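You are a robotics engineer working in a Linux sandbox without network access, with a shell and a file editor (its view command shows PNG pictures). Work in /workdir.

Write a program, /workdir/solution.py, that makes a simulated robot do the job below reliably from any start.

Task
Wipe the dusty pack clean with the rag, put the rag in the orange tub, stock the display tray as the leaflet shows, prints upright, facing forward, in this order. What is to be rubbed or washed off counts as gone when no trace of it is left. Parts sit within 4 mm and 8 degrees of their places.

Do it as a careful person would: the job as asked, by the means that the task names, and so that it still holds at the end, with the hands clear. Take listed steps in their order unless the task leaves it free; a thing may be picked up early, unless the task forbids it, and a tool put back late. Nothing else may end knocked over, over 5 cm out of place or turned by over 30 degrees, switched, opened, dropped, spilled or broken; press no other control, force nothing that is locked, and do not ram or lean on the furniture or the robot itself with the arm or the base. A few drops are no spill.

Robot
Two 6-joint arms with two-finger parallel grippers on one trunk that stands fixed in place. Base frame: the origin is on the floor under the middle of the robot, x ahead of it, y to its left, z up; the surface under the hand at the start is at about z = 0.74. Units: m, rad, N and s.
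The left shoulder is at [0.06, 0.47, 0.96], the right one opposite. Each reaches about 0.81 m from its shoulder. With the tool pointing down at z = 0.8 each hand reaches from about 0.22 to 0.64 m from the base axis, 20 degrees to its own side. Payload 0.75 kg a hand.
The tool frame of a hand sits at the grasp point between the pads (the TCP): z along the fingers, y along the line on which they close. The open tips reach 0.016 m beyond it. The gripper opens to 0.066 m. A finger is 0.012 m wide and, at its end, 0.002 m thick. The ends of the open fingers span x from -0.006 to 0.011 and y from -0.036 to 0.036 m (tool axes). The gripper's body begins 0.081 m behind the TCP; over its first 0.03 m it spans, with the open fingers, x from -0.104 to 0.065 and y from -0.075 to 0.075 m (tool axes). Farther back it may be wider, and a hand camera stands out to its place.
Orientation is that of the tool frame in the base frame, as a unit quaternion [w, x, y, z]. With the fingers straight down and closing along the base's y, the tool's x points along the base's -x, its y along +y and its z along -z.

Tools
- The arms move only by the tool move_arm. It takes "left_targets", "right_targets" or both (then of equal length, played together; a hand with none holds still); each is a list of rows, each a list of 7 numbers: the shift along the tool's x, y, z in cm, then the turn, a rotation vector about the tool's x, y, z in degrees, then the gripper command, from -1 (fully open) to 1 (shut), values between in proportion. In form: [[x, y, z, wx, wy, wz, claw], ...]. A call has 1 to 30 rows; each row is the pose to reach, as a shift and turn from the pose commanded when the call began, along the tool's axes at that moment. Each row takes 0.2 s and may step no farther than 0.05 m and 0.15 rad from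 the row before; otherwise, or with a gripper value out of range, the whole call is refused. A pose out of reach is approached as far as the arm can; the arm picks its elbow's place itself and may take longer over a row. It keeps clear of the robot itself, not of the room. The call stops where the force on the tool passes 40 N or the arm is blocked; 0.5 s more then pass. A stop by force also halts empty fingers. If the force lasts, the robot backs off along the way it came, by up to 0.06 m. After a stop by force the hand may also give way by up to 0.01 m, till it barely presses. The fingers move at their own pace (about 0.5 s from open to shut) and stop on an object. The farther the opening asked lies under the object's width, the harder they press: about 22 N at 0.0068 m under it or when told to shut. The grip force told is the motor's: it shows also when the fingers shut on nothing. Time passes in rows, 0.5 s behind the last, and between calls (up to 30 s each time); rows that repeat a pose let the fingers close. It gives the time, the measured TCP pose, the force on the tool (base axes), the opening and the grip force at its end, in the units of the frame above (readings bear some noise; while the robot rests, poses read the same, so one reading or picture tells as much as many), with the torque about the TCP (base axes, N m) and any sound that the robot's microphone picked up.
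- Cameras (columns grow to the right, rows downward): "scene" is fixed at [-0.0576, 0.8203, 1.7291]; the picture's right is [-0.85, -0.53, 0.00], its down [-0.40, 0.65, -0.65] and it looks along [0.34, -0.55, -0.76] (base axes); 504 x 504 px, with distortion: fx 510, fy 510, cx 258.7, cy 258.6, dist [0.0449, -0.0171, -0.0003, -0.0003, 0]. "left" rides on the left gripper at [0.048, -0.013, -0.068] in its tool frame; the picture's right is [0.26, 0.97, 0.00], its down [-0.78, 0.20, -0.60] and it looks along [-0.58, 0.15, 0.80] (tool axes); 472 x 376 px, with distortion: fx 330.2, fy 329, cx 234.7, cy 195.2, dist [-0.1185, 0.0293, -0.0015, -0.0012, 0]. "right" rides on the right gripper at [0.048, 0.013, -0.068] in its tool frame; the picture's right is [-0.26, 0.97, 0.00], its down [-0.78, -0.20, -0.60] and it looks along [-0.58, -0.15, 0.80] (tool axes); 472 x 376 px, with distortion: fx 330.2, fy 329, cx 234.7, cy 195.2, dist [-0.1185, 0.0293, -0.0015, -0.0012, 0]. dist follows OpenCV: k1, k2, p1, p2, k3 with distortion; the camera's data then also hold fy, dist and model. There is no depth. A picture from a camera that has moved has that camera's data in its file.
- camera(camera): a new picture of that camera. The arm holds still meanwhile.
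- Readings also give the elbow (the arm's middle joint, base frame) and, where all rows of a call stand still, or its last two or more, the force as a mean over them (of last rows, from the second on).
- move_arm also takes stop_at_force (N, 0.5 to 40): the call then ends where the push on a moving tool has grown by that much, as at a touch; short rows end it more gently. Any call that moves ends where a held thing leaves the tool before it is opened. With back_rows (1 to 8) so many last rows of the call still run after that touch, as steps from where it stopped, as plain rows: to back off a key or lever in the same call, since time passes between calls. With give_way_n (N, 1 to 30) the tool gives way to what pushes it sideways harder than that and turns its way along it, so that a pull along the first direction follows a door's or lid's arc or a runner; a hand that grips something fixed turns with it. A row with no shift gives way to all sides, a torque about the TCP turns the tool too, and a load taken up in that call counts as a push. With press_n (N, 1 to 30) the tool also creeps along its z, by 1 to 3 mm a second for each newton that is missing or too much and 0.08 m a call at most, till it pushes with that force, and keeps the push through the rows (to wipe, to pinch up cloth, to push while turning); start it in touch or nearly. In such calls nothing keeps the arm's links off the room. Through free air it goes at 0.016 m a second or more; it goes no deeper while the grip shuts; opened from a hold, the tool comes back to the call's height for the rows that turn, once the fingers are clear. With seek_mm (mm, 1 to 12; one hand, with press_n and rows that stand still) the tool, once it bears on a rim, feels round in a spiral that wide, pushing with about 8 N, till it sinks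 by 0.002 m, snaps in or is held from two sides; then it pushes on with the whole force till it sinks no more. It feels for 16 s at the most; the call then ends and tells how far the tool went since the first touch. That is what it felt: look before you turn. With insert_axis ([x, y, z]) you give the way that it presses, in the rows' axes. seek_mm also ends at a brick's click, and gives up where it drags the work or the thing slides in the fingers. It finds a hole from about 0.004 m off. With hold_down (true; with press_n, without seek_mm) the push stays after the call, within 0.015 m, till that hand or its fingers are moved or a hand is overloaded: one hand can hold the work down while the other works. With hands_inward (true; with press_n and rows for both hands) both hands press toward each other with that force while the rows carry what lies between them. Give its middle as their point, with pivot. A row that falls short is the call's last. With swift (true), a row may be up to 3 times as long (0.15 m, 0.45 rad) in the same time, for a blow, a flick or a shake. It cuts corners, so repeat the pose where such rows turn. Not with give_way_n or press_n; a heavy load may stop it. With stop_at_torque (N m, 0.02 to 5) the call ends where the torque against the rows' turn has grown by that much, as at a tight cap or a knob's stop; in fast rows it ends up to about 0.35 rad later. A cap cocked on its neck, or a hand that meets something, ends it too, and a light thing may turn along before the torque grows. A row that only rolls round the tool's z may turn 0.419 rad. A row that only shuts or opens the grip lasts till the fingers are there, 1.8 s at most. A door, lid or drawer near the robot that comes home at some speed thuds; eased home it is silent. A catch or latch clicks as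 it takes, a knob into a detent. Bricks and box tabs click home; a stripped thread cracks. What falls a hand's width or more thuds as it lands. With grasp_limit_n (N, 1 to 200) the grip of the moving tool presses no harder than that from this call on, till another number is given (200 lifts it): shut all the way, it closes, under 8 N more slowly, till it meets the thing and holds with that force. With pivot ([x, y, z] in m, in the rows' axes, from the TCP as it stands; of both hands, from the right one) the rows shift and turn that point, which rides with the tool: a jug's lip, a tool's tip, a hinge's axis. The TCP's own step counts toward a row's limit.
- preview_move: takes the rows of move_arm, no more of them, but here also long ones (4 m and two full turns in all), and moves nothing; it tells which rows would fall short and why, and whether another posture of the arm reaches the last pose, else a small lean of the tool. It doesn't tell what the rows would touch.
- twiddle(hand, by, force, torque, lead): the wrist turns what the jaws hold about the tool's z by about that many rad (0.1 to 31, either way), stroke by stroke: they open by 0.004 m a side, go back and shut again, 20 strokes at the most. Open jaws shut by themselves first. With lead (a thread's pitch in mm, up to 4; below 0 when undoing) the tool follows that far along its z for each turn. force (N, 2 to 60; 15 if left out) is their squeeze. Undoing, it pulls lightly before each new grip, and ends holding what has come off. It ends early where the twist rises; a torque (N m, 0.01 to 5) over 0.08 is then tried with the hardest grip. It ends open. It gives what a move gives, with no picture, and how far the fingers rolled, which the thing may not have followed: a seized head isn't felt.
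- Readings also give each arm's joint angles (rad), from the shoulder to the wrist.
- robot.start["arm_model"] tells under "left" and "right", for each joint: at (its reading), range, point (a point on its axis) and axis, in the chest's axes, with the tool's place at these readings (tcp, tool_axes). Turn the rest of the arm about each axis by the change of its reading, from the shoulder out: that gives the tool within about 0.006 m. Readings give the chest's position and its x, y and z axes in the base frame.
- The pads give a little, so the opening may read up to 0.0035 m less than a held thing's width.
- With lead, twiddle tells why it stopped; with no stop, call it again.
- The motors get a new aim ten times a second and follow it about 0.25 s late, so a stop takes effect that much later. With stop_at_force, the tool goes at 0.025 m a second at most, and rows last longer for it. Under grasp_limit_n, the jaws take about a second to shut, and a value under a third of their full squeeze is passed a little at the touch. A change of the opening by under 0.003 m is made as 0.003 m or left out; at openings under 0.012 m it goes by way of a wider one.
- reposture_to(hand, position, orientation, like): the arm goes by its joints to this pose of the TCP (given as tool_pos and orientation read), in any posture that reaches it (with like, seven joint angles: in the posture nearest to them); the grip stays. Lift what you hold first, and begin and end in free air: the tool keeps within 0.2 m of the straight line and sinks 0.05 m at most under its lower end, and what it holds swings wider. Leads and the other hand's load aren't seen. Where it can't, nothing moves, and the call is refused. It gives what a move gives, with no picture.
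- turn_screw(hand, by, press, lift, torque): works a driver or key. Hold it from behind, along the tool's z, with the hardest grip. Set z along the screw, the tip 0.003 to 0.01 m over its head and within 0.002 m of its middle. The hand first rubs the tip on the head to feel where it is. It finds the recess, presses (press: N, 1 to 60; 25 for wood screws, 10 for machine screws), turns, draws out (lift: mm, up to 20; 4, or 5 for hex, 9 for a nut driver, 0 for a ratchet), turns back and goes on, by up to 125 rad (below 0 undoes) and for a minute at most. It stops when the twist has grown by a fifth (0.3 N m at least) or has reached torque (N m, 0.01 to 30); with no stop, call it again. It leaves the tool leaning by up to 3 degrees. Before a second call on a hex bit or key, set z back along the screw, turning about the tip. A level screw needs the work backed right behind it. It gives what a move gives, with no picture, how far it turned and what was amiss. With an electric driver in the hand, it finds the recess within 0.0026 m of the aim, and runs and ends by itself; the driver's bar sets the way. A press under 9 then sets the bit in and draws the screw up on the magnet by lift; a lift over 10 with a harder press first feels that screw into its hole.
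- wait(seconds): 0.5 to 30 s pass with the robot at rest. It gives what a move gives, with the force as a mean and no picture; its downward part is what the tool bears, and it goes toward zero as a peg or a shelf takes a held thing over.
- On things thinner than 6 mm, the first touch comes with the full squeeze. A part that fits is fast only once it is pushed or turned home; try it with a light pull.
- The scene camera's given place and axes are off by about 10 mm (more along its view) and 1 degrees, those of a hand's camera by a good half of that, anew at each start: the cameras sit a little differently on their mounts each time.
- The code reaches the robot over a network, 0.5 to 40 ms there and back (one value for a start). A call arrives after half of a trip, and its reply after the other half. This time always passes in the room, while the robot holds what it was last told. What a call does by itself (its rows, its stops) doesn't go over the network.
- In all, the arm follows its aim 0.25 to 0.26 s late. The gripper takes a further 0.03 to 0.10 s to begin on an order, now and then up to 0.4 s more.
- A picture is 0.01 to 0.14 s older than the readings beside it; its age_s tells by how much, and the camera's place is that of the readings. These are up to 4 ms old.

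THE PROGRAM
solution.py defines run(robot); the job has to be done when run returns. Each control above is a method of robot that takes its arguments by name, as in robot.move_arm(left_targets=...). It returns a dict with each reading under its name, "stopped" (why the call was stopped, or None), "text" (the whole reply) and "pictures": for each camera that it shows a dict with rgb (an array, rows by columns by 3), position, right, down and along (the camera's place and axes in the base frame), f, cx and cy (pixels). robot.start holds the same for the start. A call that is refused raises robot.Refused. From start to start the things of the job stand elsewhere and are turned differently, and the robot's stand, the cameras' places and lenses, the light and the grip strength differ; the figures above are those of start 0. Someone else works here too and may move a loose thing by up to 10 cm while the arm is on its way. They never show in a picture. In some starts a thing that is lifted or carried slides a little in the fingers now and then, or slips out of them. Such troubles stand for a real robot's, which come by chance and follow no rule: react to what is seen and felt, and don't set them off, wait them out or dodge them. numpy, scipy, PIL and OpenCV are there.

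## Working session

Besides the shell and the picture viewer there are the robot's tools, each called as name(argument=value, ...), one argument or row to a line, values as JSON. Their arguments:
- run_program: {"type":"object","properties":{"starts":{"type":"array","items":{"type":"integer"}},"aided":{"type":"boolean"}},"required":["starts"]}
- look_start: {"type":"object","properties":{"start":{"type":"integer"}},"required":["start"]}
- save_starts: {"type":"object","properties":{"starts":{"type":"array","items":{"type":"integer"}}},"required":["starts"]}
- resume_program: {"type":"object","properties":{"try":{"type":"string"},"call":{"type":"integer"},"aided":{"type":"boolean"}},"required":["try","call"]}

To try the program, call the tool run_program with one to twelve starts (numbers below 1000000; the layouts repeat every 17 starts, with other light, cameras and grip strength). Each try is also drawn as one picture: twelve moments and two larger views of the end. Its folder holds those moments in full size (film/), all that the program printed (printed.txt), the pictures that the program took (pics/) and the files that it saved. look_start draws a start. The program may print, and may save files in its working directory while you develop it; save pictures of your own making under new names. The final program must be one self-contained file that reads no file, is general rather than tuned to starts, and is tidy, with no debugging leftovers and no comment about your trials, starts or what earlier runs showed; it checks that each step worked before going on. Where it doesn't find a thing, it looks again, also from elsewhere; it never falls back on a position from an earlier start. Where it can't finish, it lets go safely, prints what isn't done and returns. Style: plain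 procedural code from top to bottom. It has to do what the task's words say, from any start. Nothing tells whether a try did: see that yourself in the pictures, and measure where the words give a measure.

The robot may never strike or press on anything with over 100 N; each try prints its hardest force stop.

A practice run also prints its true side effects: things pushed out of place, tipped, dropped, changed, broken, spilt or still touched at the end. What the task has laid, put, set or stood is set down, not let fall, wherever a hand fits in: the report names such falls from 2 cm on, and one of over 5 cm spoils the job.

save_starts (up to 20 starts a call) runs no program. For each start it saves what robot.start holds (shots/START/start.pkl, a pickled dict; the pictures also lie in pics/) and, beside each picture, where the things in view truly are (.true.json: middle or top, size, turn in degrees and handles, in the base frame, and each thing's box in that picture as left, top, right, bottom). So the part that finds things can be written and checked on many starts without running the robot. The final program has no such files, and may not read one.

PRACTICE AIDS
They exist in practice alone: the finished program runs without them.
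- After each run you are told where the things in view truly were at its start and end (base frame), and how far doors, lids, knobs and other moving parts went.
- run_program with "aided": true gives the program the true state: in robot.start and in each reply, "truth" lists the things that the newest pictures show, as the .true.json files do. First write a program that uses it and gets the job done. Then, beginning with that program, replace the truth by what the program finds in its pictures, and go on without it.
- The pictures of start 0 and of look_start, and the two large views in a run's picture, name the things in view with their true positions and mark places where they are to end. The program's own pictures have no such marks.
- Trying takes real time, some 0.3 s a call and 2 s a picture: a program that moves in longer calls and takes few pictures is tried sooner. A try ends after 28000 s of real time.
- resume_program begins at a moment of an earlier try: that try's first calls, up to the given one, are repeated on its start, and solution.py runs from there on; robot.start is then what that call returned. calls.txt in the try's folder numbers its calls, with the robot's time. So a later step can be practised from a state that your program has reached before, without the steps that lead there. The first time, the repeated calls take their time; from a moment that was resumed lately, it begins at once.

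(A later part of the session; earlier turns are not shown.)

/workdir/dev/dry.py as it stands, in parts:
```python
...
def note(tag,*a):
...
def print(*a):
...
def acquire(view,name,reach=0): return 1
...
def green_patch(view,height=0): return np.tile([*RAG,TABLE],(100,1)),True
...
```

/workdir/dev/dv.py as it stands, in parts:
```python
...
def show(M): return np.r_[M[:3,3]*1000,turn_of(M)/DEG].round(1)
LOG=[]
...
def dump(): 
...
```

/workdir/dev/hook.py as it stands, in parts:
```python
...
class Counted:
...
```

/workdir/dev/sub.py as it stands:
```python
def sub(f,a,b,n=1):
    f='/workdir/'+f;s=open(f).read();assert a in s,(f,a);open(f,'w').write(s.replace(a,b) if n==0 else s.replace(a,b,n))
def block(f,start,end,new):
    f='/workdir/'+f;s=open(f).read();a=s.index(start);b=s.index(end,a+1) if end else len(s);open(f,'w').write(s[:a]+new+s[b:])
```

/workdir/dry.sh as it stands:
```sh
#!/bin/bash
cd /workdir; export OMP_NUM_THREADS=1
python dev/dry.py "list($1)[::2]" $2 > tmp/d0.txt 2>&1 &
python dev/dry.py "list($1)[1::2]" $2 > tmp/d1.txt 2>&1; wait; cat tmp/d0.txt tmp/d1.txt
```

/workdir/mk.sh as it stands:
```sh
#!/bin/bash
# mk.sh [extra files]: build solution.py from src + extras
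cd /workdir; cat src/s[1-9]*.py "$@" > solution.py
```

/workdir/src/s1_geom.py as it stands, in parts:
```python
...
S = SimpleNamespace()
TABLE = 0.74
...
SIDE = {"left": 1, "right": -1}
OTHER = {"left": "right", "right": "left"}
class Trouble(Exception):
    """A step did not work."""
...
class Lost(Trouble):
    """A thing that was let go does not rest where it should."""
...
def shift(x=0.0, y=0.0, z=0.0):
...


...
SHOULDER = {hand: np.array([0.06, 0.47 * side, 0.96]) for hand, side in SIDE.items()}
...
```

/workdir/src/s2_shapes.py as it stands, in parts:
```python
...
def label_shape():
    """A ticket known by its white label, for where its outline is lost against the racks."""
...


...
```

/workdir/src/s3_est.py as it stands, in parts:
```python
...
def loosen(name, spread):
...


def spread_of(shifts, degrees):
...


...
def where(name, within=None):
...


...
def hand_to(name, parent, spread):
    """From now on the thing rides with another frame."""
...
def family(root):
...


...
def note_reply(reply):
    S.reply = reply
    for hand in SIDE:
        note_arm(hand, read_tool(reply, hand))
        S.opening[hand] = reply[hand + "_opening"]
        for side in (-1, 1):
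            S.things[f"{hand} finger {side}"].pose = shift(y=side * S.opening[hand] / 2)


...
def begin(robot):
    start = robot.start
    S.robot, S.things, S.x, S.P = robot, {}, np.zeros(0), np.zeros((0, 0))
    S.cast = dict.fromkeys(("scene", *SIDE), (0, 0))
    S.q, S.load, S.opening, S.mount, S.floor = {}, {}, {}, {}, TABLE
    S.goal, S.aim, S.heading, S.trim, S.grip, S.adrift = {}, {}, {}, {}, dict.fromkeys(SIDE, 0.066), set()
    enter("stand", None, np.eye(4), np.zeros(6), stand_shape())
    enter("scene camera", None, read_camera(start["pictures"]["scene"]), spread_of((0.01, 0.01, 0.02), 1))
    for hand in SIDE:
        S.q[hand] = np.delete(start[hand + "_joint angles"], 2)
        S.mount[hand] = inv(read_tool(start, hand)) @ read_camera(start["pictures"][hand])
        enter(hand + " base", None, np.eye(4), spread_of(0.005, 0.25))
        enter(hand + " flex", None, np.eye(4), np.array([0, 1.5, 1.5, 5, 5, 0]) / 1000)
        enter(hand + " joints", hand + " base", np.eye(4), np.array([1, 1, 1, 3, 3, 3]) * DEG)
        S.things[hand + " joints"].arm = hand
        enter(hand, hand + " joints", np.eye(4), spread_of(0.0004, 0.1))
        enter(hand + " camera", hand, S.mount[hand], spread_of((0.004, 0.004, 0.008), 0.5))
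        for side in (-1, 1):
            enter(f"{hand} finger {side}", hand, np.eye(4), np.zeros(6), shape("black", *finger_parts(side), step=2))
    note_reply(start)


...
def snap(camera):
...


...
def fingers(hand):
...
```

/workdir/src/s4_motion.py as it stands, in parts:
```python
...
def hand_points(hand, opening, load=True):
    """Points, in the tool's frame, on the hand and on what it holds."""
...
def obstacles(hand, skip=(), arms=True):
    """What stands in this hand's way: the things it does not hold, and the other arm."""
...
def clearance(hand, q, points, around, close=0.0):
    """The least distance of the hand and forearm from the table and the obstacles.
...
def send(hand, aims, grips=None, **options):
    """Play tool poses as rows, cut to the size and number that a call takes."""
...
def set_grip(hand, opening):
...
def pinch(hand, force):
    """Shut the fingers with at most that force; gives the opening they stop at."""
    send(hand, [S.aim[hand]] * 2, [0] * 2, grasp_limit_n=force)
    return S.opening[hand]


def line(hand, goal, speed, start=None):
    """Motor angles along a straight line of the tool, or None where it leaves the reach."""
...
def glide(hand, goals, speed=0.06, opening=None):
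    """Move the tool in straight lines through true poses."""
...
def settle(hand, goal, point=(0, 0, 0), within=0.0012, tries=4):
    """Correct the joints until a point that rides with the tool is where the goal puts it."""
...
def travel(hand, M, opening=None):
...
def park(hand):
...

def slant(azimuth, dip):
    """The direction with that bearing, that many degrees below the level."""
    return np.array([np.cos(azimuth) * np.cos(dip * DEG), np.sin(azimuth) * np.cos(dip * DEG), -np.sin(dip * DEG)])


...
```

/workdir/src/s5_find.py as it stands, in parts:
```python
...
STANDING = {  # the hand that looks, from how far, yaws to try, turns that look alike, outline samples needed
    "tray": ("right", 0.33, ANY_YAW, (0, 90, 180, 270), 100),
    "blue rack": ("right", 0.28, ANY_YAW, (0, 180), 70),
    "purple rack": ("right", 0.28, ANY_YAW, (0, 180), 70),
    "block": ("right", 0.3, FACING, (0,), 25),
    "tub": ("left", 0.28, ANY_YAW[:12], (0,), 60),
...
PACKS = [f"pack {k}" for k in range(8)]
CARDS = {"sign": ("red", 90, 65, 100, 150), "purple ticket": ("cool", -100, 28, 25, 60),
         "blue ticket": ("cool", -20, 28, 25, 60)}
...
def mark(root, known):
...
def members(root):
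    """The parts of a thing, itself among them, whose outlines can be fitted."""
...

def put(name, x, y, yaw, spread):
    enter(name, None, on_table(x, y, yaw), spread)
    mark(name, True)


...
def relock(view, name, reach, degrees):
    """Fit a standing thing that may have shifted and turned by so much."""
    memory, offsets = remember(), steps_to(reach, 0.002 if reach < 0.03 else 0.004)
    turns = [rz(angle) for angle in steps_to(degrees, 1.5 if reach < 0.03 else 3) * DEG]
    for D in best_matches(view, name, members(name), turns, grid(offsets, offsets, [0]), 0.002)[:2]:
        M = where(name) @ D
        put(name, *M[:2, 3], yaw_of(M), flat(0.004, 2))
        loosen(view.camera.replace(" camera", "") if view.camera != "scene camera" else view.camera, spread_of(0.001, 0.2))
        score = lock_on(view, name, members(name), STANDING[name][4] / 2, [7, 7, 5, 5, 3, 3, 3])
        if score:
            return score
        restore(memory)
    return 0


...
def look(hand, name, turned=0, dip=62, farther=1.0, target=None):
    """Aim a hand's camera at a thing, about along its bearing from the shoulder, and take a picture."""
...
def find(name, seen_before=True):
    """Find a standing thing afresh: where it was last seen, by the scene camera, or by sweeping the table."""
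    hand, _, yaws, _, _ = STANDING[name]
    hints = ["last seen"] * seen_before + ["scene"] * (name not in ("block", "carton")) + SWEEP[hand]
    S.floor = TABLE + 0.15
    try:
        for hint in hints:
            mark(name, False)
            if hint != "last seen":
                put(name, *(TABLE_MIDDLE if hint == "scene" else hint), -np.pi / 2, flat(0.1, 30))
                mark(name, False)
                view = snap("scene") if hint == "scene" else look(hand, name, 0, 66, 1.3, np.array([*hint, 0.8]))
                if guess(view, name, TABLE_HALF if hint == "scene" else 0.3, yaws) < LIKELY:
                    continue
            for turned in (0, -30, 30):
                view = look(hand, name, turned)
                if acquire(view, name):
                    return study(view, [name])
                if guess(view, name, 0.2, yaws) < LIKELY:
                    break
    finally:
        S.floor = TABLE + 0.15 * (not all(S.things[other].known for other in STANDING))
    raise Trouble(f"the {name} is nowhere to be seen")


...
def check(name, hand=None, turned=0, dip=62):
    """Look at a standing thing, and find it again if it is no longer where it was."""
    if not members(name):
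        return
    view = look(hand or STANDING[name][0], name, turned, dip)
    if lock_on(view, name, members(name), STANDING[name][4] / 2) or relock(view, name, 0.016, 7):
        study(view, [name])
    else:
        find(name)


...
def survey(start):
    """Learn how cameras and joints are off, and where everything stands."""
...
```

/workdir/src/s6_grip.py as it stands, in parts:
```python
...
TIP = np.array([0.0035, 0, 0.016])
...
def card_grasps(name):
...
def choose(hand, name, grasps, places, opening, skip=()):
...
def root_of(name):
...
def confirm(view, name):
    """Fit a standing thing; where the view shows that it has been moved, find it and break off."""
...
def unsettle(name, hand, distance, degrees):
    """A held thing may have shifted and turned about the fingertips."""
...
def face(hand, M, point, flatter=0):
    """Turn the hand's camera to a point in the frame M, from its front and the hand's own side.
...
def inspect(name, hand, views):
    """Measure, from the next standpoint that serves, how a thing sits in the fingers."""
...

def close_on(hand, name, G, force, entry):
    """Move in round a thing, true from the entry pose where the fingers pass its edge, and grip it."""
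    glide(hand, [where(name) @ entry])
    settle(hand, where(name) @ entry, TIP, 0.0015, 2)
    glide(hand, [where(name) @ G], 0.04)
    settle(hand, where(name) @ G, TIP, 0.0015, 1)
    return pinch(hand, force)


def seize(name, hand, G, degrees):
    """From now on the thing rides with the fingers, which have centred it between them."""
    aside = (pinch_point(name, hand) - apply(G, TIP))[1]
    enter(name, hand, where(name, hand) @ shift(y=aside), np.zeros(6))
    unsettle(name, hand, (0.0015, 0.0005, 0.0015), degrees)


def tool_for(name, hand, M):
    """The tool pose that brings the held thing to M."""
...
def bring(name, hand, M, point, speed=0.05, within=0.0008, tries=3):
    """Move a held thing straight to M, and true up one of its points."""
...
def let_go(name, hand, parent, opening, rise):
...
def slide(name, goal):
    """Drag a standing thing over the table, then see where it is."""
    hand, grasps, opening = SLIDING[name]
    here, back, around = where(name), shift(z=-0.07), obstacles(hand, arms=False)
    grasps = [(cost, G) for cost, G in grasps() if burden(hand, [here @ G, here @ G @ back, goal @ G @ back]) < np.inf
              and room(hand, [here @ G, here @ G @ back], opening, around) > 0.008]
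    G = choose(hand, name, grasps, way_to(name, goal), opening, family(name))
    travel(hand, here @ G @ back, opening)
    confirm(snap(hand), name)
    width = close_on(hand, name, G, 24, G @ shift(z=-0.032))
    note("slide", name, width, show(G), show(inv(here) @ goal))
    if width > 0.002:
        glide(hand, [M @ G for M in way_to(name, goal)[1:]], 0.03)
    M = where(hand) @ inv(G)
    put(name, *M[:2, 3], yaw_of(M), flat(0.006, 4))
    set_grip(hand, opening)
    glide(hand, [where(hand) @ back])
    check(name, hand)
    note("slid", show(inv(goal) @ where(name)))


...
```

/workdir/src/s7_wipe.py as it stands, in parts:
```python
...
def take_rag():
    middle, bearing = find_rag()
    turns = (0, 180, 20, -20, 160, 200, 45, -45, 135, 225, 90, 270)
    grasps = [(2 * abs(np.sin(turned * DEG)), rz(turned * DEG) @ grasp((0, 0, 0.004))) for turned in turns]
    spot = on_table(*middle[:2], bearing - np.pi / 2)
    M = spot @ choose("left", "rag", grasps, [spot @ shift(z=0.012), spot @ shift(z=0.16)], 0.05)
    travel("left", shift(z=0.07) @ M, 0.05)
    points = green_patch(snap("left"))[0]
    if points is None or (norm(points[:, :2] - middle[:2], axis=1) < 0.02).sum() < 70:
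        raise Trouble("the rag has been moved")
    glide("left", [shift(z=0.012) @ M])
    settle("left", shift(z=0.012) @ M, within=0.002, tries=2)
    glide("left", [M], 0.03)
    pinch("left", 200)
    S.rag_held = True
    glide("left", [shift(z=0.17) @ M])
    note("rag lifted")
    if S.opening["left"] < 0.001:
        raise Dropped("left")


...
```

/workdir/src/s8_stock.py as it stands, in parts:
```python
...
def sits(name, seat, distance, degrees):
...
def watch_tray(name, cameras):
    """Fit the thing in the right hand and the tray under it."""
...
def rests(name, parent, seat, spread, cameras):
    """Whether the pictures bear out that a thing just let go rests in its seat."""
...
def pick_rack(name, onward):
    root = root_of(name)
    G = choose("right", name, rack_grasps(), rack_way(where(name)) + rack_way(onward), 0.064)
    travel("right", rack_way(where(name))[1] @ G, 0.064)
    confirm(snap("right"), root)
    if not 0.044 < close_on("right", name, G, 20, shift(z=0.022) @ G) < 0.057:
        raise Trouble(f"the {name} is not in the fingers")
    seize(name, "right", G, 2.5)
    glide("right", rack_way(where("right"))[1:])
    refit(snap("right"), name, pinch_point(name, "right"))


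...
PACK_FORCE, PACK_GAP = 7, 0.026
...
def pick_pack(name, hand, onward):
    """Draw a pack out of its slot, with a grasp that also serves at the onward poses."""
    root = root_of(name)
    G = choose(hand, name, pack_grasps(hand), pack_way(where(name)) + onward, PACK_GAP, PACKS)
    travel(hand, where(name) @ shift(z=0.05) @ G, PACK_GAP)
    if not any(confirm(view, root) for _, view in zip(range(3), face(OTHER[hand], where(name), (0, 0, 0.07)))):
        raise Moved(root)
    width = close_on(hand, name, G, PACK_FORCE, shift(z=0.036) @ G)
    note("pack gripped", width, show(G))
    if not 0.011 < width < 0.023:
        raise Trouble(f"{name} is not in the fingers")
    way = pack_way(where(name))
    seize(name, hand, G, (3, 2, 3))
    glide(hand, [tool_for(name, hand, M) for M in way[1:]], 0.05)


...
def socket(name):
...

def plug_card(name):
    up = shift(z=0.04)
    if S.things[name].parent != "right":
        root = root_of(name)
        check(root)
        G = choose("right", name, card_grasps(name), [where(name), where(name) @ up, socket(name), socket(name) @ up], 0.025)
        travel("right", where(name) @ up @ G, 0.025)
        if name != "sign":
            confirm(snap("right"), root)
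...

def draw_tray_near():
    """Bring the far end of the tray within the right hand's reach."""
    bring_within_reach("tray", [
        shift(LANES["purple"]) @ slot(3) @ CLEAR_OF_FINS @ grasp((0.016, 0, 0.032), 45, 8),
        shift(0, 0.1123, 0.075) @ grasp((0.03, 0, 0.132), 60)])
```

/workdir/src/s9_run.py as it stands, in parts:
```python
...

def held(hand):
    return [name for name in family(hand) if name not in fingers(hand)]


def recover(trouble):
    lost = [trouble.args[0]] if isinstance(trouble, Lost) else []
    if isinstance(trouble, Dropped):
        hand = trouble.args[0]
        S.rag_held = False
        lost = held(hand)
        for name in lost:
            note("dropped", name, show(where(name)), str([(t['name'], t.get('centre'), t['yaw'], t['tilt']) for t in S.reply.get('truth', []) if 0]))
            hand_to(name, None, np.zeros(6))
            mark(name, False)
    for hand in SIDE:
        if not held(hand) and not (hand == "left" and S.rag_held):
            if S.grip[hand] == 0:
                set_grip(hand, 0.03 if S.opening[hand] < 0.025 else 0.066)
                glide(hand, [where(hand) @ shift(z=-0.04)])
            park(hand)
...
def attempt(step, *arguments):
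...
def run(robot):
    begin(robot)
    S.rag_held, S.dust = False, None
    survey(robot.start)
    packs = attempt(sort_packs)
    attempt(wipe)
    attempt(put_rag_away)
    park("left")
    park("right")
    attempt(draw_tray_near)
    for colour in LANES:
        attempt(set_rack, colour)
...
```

View /workdir/tmp/a.png

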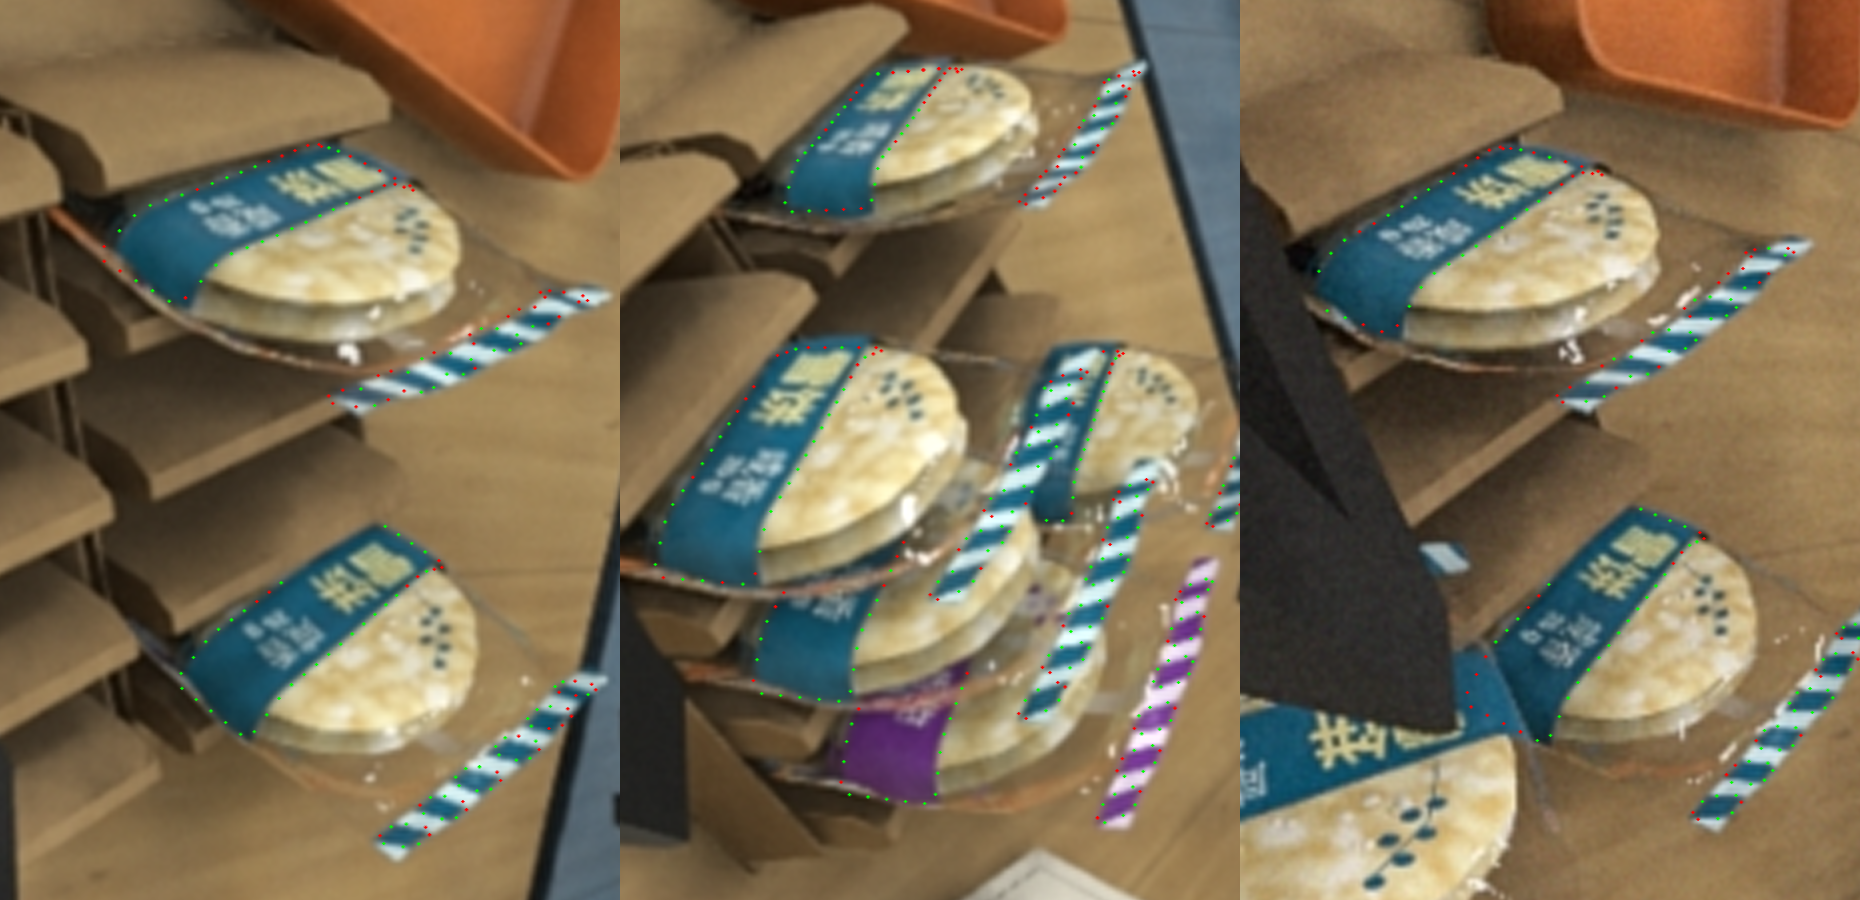

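```bash
cd /workdir && python - <<'E'
exec(open('/workdir/dev/sub.py').read())
f='src/s5_find.py'
sub(f,'''        loosen(view.camera.replace(" camera", "") if view.camera != "scene camera" else view.camera, spread_of(0.001, 0.2))
''','''        loosen(S.things[view.camera].parent or view.camera, spread_of(0.001, 0.2))
        for pack in set(members(name)) & set(PACKS):
            loosen(pack, spread_of((0.001, 0.0004, 0.0004), (0.6, 0.3, 0.4)))
''')
sub(f,'''    hand, _, yaws, _, _ = STANDING[name]
    hints =''','''    hand, yaws = free_hand(STANDING[name][0]), STANDING[name][2]
    hints =''')
sub(f,'''    view = look(hand or STANDING[name][0], name, turned, dip)''','''    view = look(hand or free_hand(STANDING[name][0]), name, turned, dip)''')
sub(f,'''def put(name,''','''def held(hand):
    return [name for name in family(hand) if name not in fingers(hand)] + ["rag"] * (hand == "left" and S.rag_held)


def free_hand(hand):
    return OTHER[hand] if held(hand) else hand


def put(name,''')
f='src/s4_motion.py'
sub(f,'''    send(hand, [S.aim[hand]] * 2, [0] * 2, grasp_limit_n=force)''','''    S.wide[hand] = S.grip[hand]
    send(hand, [S.aim[hand]] * 2, [0] * 2, grasp_limit_n=force)''')
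sub(f,'''def slant(''','''def withdraw(hand):
    """Open an empty hand and take it out from among the things."""
    if S.grip[hand] == 0:
        set_grip(hand, S.wide[hand])
    if clearance(hand, S.goal[hand], hand_points(hand, S.opening[hand]), obstacles(hand)) < 0.02:
        follow(hand, line(hand, where(hand) @ shift(z=-0.05), 0.06) or line(hand, shift(z=0.04) @ where(hand), 0.06) or [])
    park(hand)


def slant(''')
sub('src/s3_est.py','''    S.q, S.load, S.opening, S.mount, S.floor = {}, {}, {}, {}, TABLE
''','''    S.q, S.load, S.opening, S.wide, S.mount, S.floor = {}, {}, {}, {}, {}, TABLE
    S.rag_held, S.dust = False, None
''')
f='src/s6_grip.py'
block(f,'def close_on','def seize','''def close_on(hand, name, G, force, entry, camera=None):
    """Move in round a thing and grip it; look and true up at the entry pose, where the fingers pass its edge."""
    glide(hand, [where(name) @ entry])
    if camera:
        confirm(snap(camera), root_of(name))
    settle(hand, where(name) @ entry, TIP, 0.0015, 2)
    glide(hand, [where(name) @ G], 0.04)
    settle(hand, where(name) @ G, TIP, 0.0015, 1)
    return pinch(hand, force)


''')
sub(f,"close_on(hand, name, G, 24, G @ shift(z=-0.032))","close_on(hand, name, G, 24, G @ shift(z=-0.032), hand)")
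f='src/s7_wipe.py'
block(f,'''    points = green_patch(snap("left"))[0]
    if points is None or''','''    settle("left", shift(z=0.012)''','''    for height in (0.03, 0.012):
        points = green_patch(snap("left"))[0]
        if points is None or (norm(points[:, :2] - middle[:2], axis=1) < 0.02).sum() < 50:
            raise Trouble("the rag has been moved")
        glide("left", [shift(z=height) @ M])
''')
f='src/s8_stock.py'
sub(f,'close_on("right", name, G, 20, shift(z=0.022) @ G)','close_on("right", name, G, 20, shift(z=0.022) @ G, "right")')
sub(f,'close_on(hand, name, G, PACK_FORCE, shift(z=0.036) @ G)','close_on(hand, name, G, PACK_FORCE, shift(z=0.036) @ G, OTHER[hand])')
block(f,'def plug_card','def draw_tray_near','''def card_way(M):
    return [M, M @ shift(z=0.04)]


def pick_card(name):
    root = root_of(name)
    check(root)
    G = choose("right", name, card_grasps(name), card_way(where(name)) + card_way(socket(name)), 0.025)
    travel("right", card_way(where(name))[1] @ G, 0.025)
    if not 0.0008 < close_on("right", name, G, 200, shift(z=0.022) @ G, None if name == "sign" else "right") < 0.005:
        raise Trouble(f"the {name} is not in the fingers")
    seize(name, "right", G, (1, 1.5, 1))
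    if name != "sign":
        S.things[name].form = label_shape()
    glide("right", [tool_for(name, "right", card_way(where(name))[1])], 0.04)


def plug_card(name):
    """Hold a card's stem just over its socket and try it gently, allowing for each miss, until it goes in."""
    if S.things[name].parent != "right":
        pick_card(name)
    travel("right", tool_for(name, "right", card_way(socket(name))[1]))
    views = face("left", socket(name), (0, 0, 0.06 if name == "sign" else 0.03))
    confirm(inspect(name, "right", views), "tray")
    confirm(snap("right"), "tray")
    bring(name, "right", socket(name) @ shift(z=0.027), (0, 0, 0), 0.03)
    confirm(inspect(name, "right", views), "tray")
    lead = np.zeros(2)
    for _ in range(5):
        bring(name, "right", socket(name) @ shift(z=0.0225), (0, 0, 0), 0.03, 0.0006, 5)
        note("at mouth", show(inv(socket(name)) @ where(name)))
        glide("right", [tool_for(name, "right", socket(name) @ shift(*lead, 0.013))], 0.02)
        miss = (inv(socket(name)) @ where(name))[:3, 3]
        note("tried", show(inv(socket(name)) @ where(name)))
        if miss[2] < 0.0172:
            glide("right", [tool_for(name, "right", socket(name) @ shift(z=-0.003))], 0.02)
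            break
        lead = np.clip(lead - 0.6 * miss[:2], -0.003, 0.003)
        glide("right", [tool_for(name, "right", socket(name) @ shift(z=0.026))], 0.03)
        watch_tray(name, ["left"])
    watch_tray(name, ["left"])
    note("card down", show(inv(socket(name)) @ where(name)), str(S.reply["right_force"]))
    if not sits(name, socket(name), (0.004, 0.004, 0.004), 6):
        glide("right", [tool_for(name, "right", card_way(socket(name))[1])], 0.04)
        unsettle(name, "right", 0.001, 2)
        raise Trouble(f"the {name} does not go in")
    let_go(name, "right", "tray", 0.025, 0.04)
    if not rests(name, "tray", socket(name), spread_of(0.0007, (2.5, 1.5, 2)), ["left"]):
        raise Lost(name)
    park("left")


''')
E
cat > dev/x1.py <<'E'

# dev experiment: cards into the empty tray, then let things fall and photograph them
import random
NO=int(os.getcwd().split('start')[-1]) if 'start' in os.getcwd() else 5000
random.seed(NO)
def shoot(name):
    spot=np.array([*where(name)[:2,3],0.78]);hand=S.things[name].parent
    note('release',name,show(where(name)))
    hand_to(name,None,np.zeros(6));set_grip(hand,S.wide[hand]);S.robot.wait(seconds=1.5);mark(name,False)
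    S.floor=TABLE+.15
    for h in SIDE: withdraw(h)
    snap('scene');LOG[-1]['fallen']=name
    for h in SIDE:
        if norm(spot[:2]-SHOULDER[h][:2])<.72:
            for turned,dip in ((0,65),(35,50),(-35,55)):
                look(h,name,turned,dip,1.2,spot);LOG[-1]['fallen']=name
            park(h)
    S.floor=TABLE
class Cut(Exception): pass
def cut_after(rows,step,*a):
    """let go that many rows after the grip"""
    global follow
    real=follow;left=[rows]
    def f(hand,path,opening=None):
        if held(hand):
            if len(path)>=left[0]: real(hand,path[:left[0]],opening);raise Cut(held(hand)[0])
            left[0]-=len(path)
        real(hand,path,opening)
    follow=f
    try: step(*a)
    except Cut as c: follow=real;note('cut',rows);shoot(c.args[0])
    except Trouble as t: follow=real;print('trouble',t);[withdraw(h) for h in SIDE if not held(h)]
    follow=real
def run(robot):
    try:
        begin(Counted(robot));survey(robot.start)
        if NO%2:
            attempt(draw_tray_near)
            for n in CARDS: attempt(plug_card,n)
            park('right')
        else:
            for n in CARDS: cut_after(random.randint(4,12),plug_card,n)
            cut_after(random.randint(8,16),set_rack,'blue')
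        for n in ('pack 4','pack 2','pack 7'): cut_after(random.randint(8,22),stock_pack,n,'blue',0)
    except Exception as e:
        import traceback;note('crash',traceback.format_exc());print('CRASH',repr(e),[f.name for f in traceback.extract_tb(e.__traceback__)][1:])
    finally: note('end');dump()
E
python - <<'E'
exec(open('/workdir/dev/sub.py').read())
block('src/s9_run.py','def held','def recover','')
sub('src/s9_run.py','    S.rag_held, S.dust = False, None\n','')
block('src/s9_run.py','''    for hand in SIDE:
        if not held(hand) and not''','''    for name in lost:
        spot''','''    for hand in SIDE:
        if not held(hand):
            withdraw(hand)
''')
E
cat dev/dry.py; ./mk.sh dev/dv.py dev/hook.py dev/x1.py; python -c "import solution"; ./dry.sh "[1,5]"
```

```text
# offline dry run of the planner: python dev/dry.py "layouts" [v]
exec(open('/workdir/dev/load.py').read());exec(open('/workdir/dev/world.py').read())
VERB=len(sys.argv)>2
ROWS=[0];WORST=[];VIEWS={};MSG=[]
def note(tag,*a):
    if VERB or tag in('slide','rack turned'): MSG.append(' '.join(map(str,(tag,*a))))
def rests(name,parent,seat,spread,cams):
    enter(name,parent,inv(where(parent))@seat,spread);n=sum(agreement(snap(c),[name])[0] for c in cams)
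    if n<30: MSG.append(f'few samples {name} {n}')
    return True
def print(*a):
    if 'wiping' not in a[0]: MSG.append('!! '+' '.join(map(str,a)))
def take_control(hand):
    S.goal[hand],S.heading[hand],S.trim[hand]=S.q[hand].copy(),np.zeros(6),np.zeros(6);S.aim[hand]=chain(hand,S.q[hand])[0]
def send(hand,aims,grips=None,**o):
    ROWS[0]+=len(aims)+2.5;S.q[hand]=S.goal[hand].copy();S.load[hand]=gravity_torques(hand,S.q[hand]);S.aim[hand]=aims[-1]
    if grips:
        S.grip[hand]=grips[-1];S.opening[hand]=grips[-1] if grips[-1]>0 else ({20:.05,7:.018,24:.009}.get(o.get('grasp_limit_n'),.003) if o else S.opening[hand])
        for side in(-1,1): S.things[f"{hand} finger {side}"].pose=shift(y=side*S.opening[hand]/2)
_follow=follow
def follow(hand,path,opening=None):
    pts=hand_points(hand,S.opening[hand],False);pts=pts[pts[:,2]<-.03];ar=obstacles(hand)
    c=min(clearance(hand,q,pts,ar) for q in path[::2]+path[-1:])
    f=sys._getframe(1);names=[]
    while f and len(names)<3: names.append(f.f_code.co_name);f=f.f_back
    WORST.append((round(c*1000),hand[0],'<'.join(names[1:])));_follow(hand,path,opening)
def snap(camera):
    if camera not in VIEWS: VIEWS[camera]=view_of(camera,S.robot.start['pictures'][camera])
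    return VIEWS[camera]
def agreement(view,names): return sum(len(outline(view,n)[0]) for n in names),1.0
def lock_on(view,name,mem,least,spans=None):
    n=agreement(view,mem)[0];return n if n>=least else 0
def refit(view,name,pivot,least=30): return lock_on(view,name,[name],least)
def study(view,skip=()): return [1]
def acquire(view,name,reach=0): return 1
def survey(start):
    S.home={n:where(n) for n in STANDING};S.floor=TABLE
    for h in SIDE: take_control(h)
def begin2(robot): pass
def sort_packs():
    look('left','carton');return {'purple':['pack 4','pack 1','pack 2','pack 7'],'blue':['pack 5','pack 6','pack 3','pack 0']}
def face_of(view,pack): return np.random.rand(5,5)*(0 if len(WORST)>0 and S.rag_held else 0)+(np.eye(5) if S.rag_held else 0)
def find_rag(hint=None): return np.array([*RAG,TABLE+.012]),0.3
def green_patch(view,height=0): return np.tile([*RAG,TABLE],(100,1)),True
def rag_in_tub(): look("left","tub",0,85);return True
_begin=begin
def sits(*a): return True
_travel=travel
def travel(hand,M,opening=None):
    try: _travel(hand,M,opening)
    except Trouble:
        q=angles_for(hand,M)
        if q is None: MSG.append(f'   travel: goal out of reach {show(M)}')
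        else:
            pts=hand_points(hand,S.opening[hand]);ar=obstacles(hand)
            MSG.append(f'   travel {S.goal[hand]} -> {q} '+str([round(clearance(hand,x,pts,ar)*1000) for x in [S.goal[hand]]+swing([S.goal[hand],q])]))
        raise
_attempt=attempt
def attempt(step,*a):
    try: return step(*a)
    except Trouble as t: MSG.append(f'!! {step.__name__} {a[:1]} {t}');raise
for i in eval(sys.argv[1]):
    t0=time.time();begin=_begin;VIEWS.clear();WORST.clear();MSG.clear();ROWS[0]=0
    world(i%17);begin=begin2;o=layout(i%17);RAG=o.get('rag',(.28,.11))[:2];S.reply={'right_force':0,'left_force':0}
    if i>=17:
        rng=np.random.default_rng(i)
        for _ in range(200):
            n=rng.choice(['tray','carton','tub','blue rack','purple rack','block']);a=rng.uniform(0,7);M=shift(*(rng.uniform(.04,.1)*np.array([np.cos(a),np.sin(a)])))@where(n)@rz(rng.uniform(-.2,.2))
            if gap_round(n,M,obstacles('left',family(n),False)[0])>.01: put(n,*M[:2,3],yaw_of(M),flat(0,0));MSG.append(f'moved {n} {M[:2,3]}');break
    try: run(S.robot)
    except Exception as e:
        import traceback;MSG.append('CRASH '+repr(e)+str([(f.name,f.lineno) for f in traceback.extract_tb(e.__traceback__)][1:]))
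    sys.stdout.write(f'== {i} sim {ROWS[0]*.2:.0f}s cpu {time.time()-t0:.0f} worst {sorted(set(WORST))[:3]}\n'+''.join('   '+m[:230]+'\n' for m in MSG));sys.stdout.flush()
== 1 sim 913s cpu 15 worst [(-3, 'l', 'close_on<pick_pack'), (-2, 'l', 'close_on<pick_pack'), (-1, 'l', 'pick_pack<stock_pack')]
== 5 sim 803s cpu 15 worst [(-16, 'l', 'look<find'), (-9, 'l', 'slide<bring_within_reach'), (-9, 'l', 'slide<put_back')]
   slide tray 0.009 [ 115.6  -66.5   49.6  120.4 -120.4  -13.7] [ -4.2 -29.7   0.    0.    0.  -36. ]
   slide carton 0.009 [-66.3 -50.9  54.1  -1.6 144.9  -5.1] [ 0. 10.  0.  0.  0. 27.]
   slide carton 0.009 [-66.3 -50.9  54.1  -1.6 144.9  -5.1] [ -4.5  -8.9   0.    0.    0.  -27. ]
   !! stock_pack ('pack 0',) the left hand has no way to hold the pack 0
   CRASH Trouble('the left hand has no way to hold the pack 0')[('run', 63), ('attempt', 60), ('stock_pack', 209), ('pick_pack', 134), ('choose', 79)]
```

```bash
cd /workdir && python - <<'E'
exec(open('/workdir/dev/sub.py').read())
sub('dev/dry.py',"    return VIEWS[camera]","    VIEWS[camera].covered[:]=0;return VIEWS[camera]")
sub('dev/dry.py',"def acquire(view,name,reach=0): return 1","def acquire(view,name,reach=0): mark(name,True);return 1\ndef relock(*a): return 0")
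E
./dry.sh "[5,7,11]"; ./mk.sh dev/dv.py dev/hook.py dev/x1.py
```

```text
== 5 sim 1014s cpu 21 worst [(-16, 'l', 'look<find'), (-9, 'l', 'slide<bring_within_reach'), (-9, 'l', 'slide<put_back')]
   slide tray 0.009 [ 115.6  -66.5   49.6  120.4 -120.4  -13.7] [ -4.2 -29.7   0.    0.    0.  -36. ]
   slide carton 0.009 [-66.3 -50.9  54.1  -1.6 144.9  -5.1] [ 0. 10.  0.  0.  0. 27.]
   slide carton 0.009 [-66.3 -50.9  54.1  -1.6 144.9  -5.1] [ -4.5  -8.9   0.    0.    0.  -27. ]
   slide tray 0.009 [   0.8 -101.7   49.9 -165.7   -2.5   21.8] [-14.1  26.5   0.    0.    0.   36. ]
== 11 sim 1054s cpu 21 worst [(-17, 'l', 'look<find'), (-9, 'l', 'slide<bring_within_reach'), (-9, 'r', 'slide<put_back')]
   slide tray 0.009 [ 115.6  -66.5   49.6  120.4 -120.4  -13.7] [-20. -50.   0.   0.   0. -33.]
   rack turned [-74.5 -23.4   0.    0.    0.    0. ]
   slide carton 0.009 [-66.3 -50.9  54.1  -1.6 144.9  -5.1] [20.8  8.2  0.   0.   0.  24. ]
   slide carton 0.009 [-66.3 -50.9  54.1  -1.6 144.9  -5.1] [-22.3   0.9   0.    0.    0.  -24. ]
   slide tray 0.009 [   5.  -101.5   49.2 -161.7   -4.9   43.3] [-10.5  52.8   0.    0.    0.   33. ]
== 7 sim 989s cpu 20 worst [(-17, 'l', 'look<find'), (-9, 'l', 'slide<bring_within_reach'), (-9, 'l', 'slide<put_back')]
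   slide carton 0.009 [-66.3 -50.9  54.1  -1.6 144.9  -5.1] [-2.1 19.9  0.   0.   0.  42. ]
   slide carton 0.009 [-66.3 -50.9  54.1  -1.6 144.9  -5.1] [-11.8 -16.2   0.    0.    0.  -42. ]
```

```bash
cd /workdir && python - <<'E'
exec(open('/workdir/dev/sub.py').read())
sub('src/s6_grip.py','''    glide(hand, [where(hand) @ back])
    check(name, hand)''','''    glide(hand, [where(hand) @ back])
    park(hand)
    check(name, hand)''')
sub('src/s5_find.py','''    S.floor = TABLE + 0.15
    try:''','''    if where(hand)[2, 3] < TABLE + 0.2:
        park(hand)
    S.floor = TABLE + 0.15
    try:''')
E
./dry.sh "[5,7]"; ./mk.sh dev/dv.py dev/hook.py dev/x1.py
```

```text
== 5 sim 1032s cpu 18 worst [(-9, 'l', 'slide<bring_within_reach'), (-9, 'l', 'slide<put_back'), (-9, 'r', 'slide<put_back')]
   slide tray 0.009 [ 115.6  -66.5   49.6  120.4 -120.4  -13.7] [ -4.2 -29.7   0.    0.    0.  -36. ]
   slide carton 0.009 [-66.3 -50.9  54.1  -1.6 144.9  -5.1] [ 0. 10.  0.  0.  0. 27.]
   slide carton 0.009 [-66.3 -50.9  54.1  -1.6 144.9  -5.1] [ -4.5  -8.9   0.    0.    0.  -27. ]
   slide tray 0.009 [   0.8 -101.7   49.9 -165.7   -2.5   21.8] [-14.1  26.5   0.    0.    0.   36. ]
== 7 sim 1002s cpu 16 worst [(-9, 'l', 'slide<bring_within_reach'), (-9, 'l', 'slide<put_back'), (-4, 'l', 'close_on<pick_pack')]
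   slide carton 0.009 [-66.3 -50.9  54.1  -1.6 144.9  -5.1] [-2.1 19.9  0.   0.   0.  42. ]
   slide carton 0.009 [-66.3 -50.9  54.1  -1.6 144.9  -5.1] [-11.8 -16.2   0.    0.    0.  -42. ]
```

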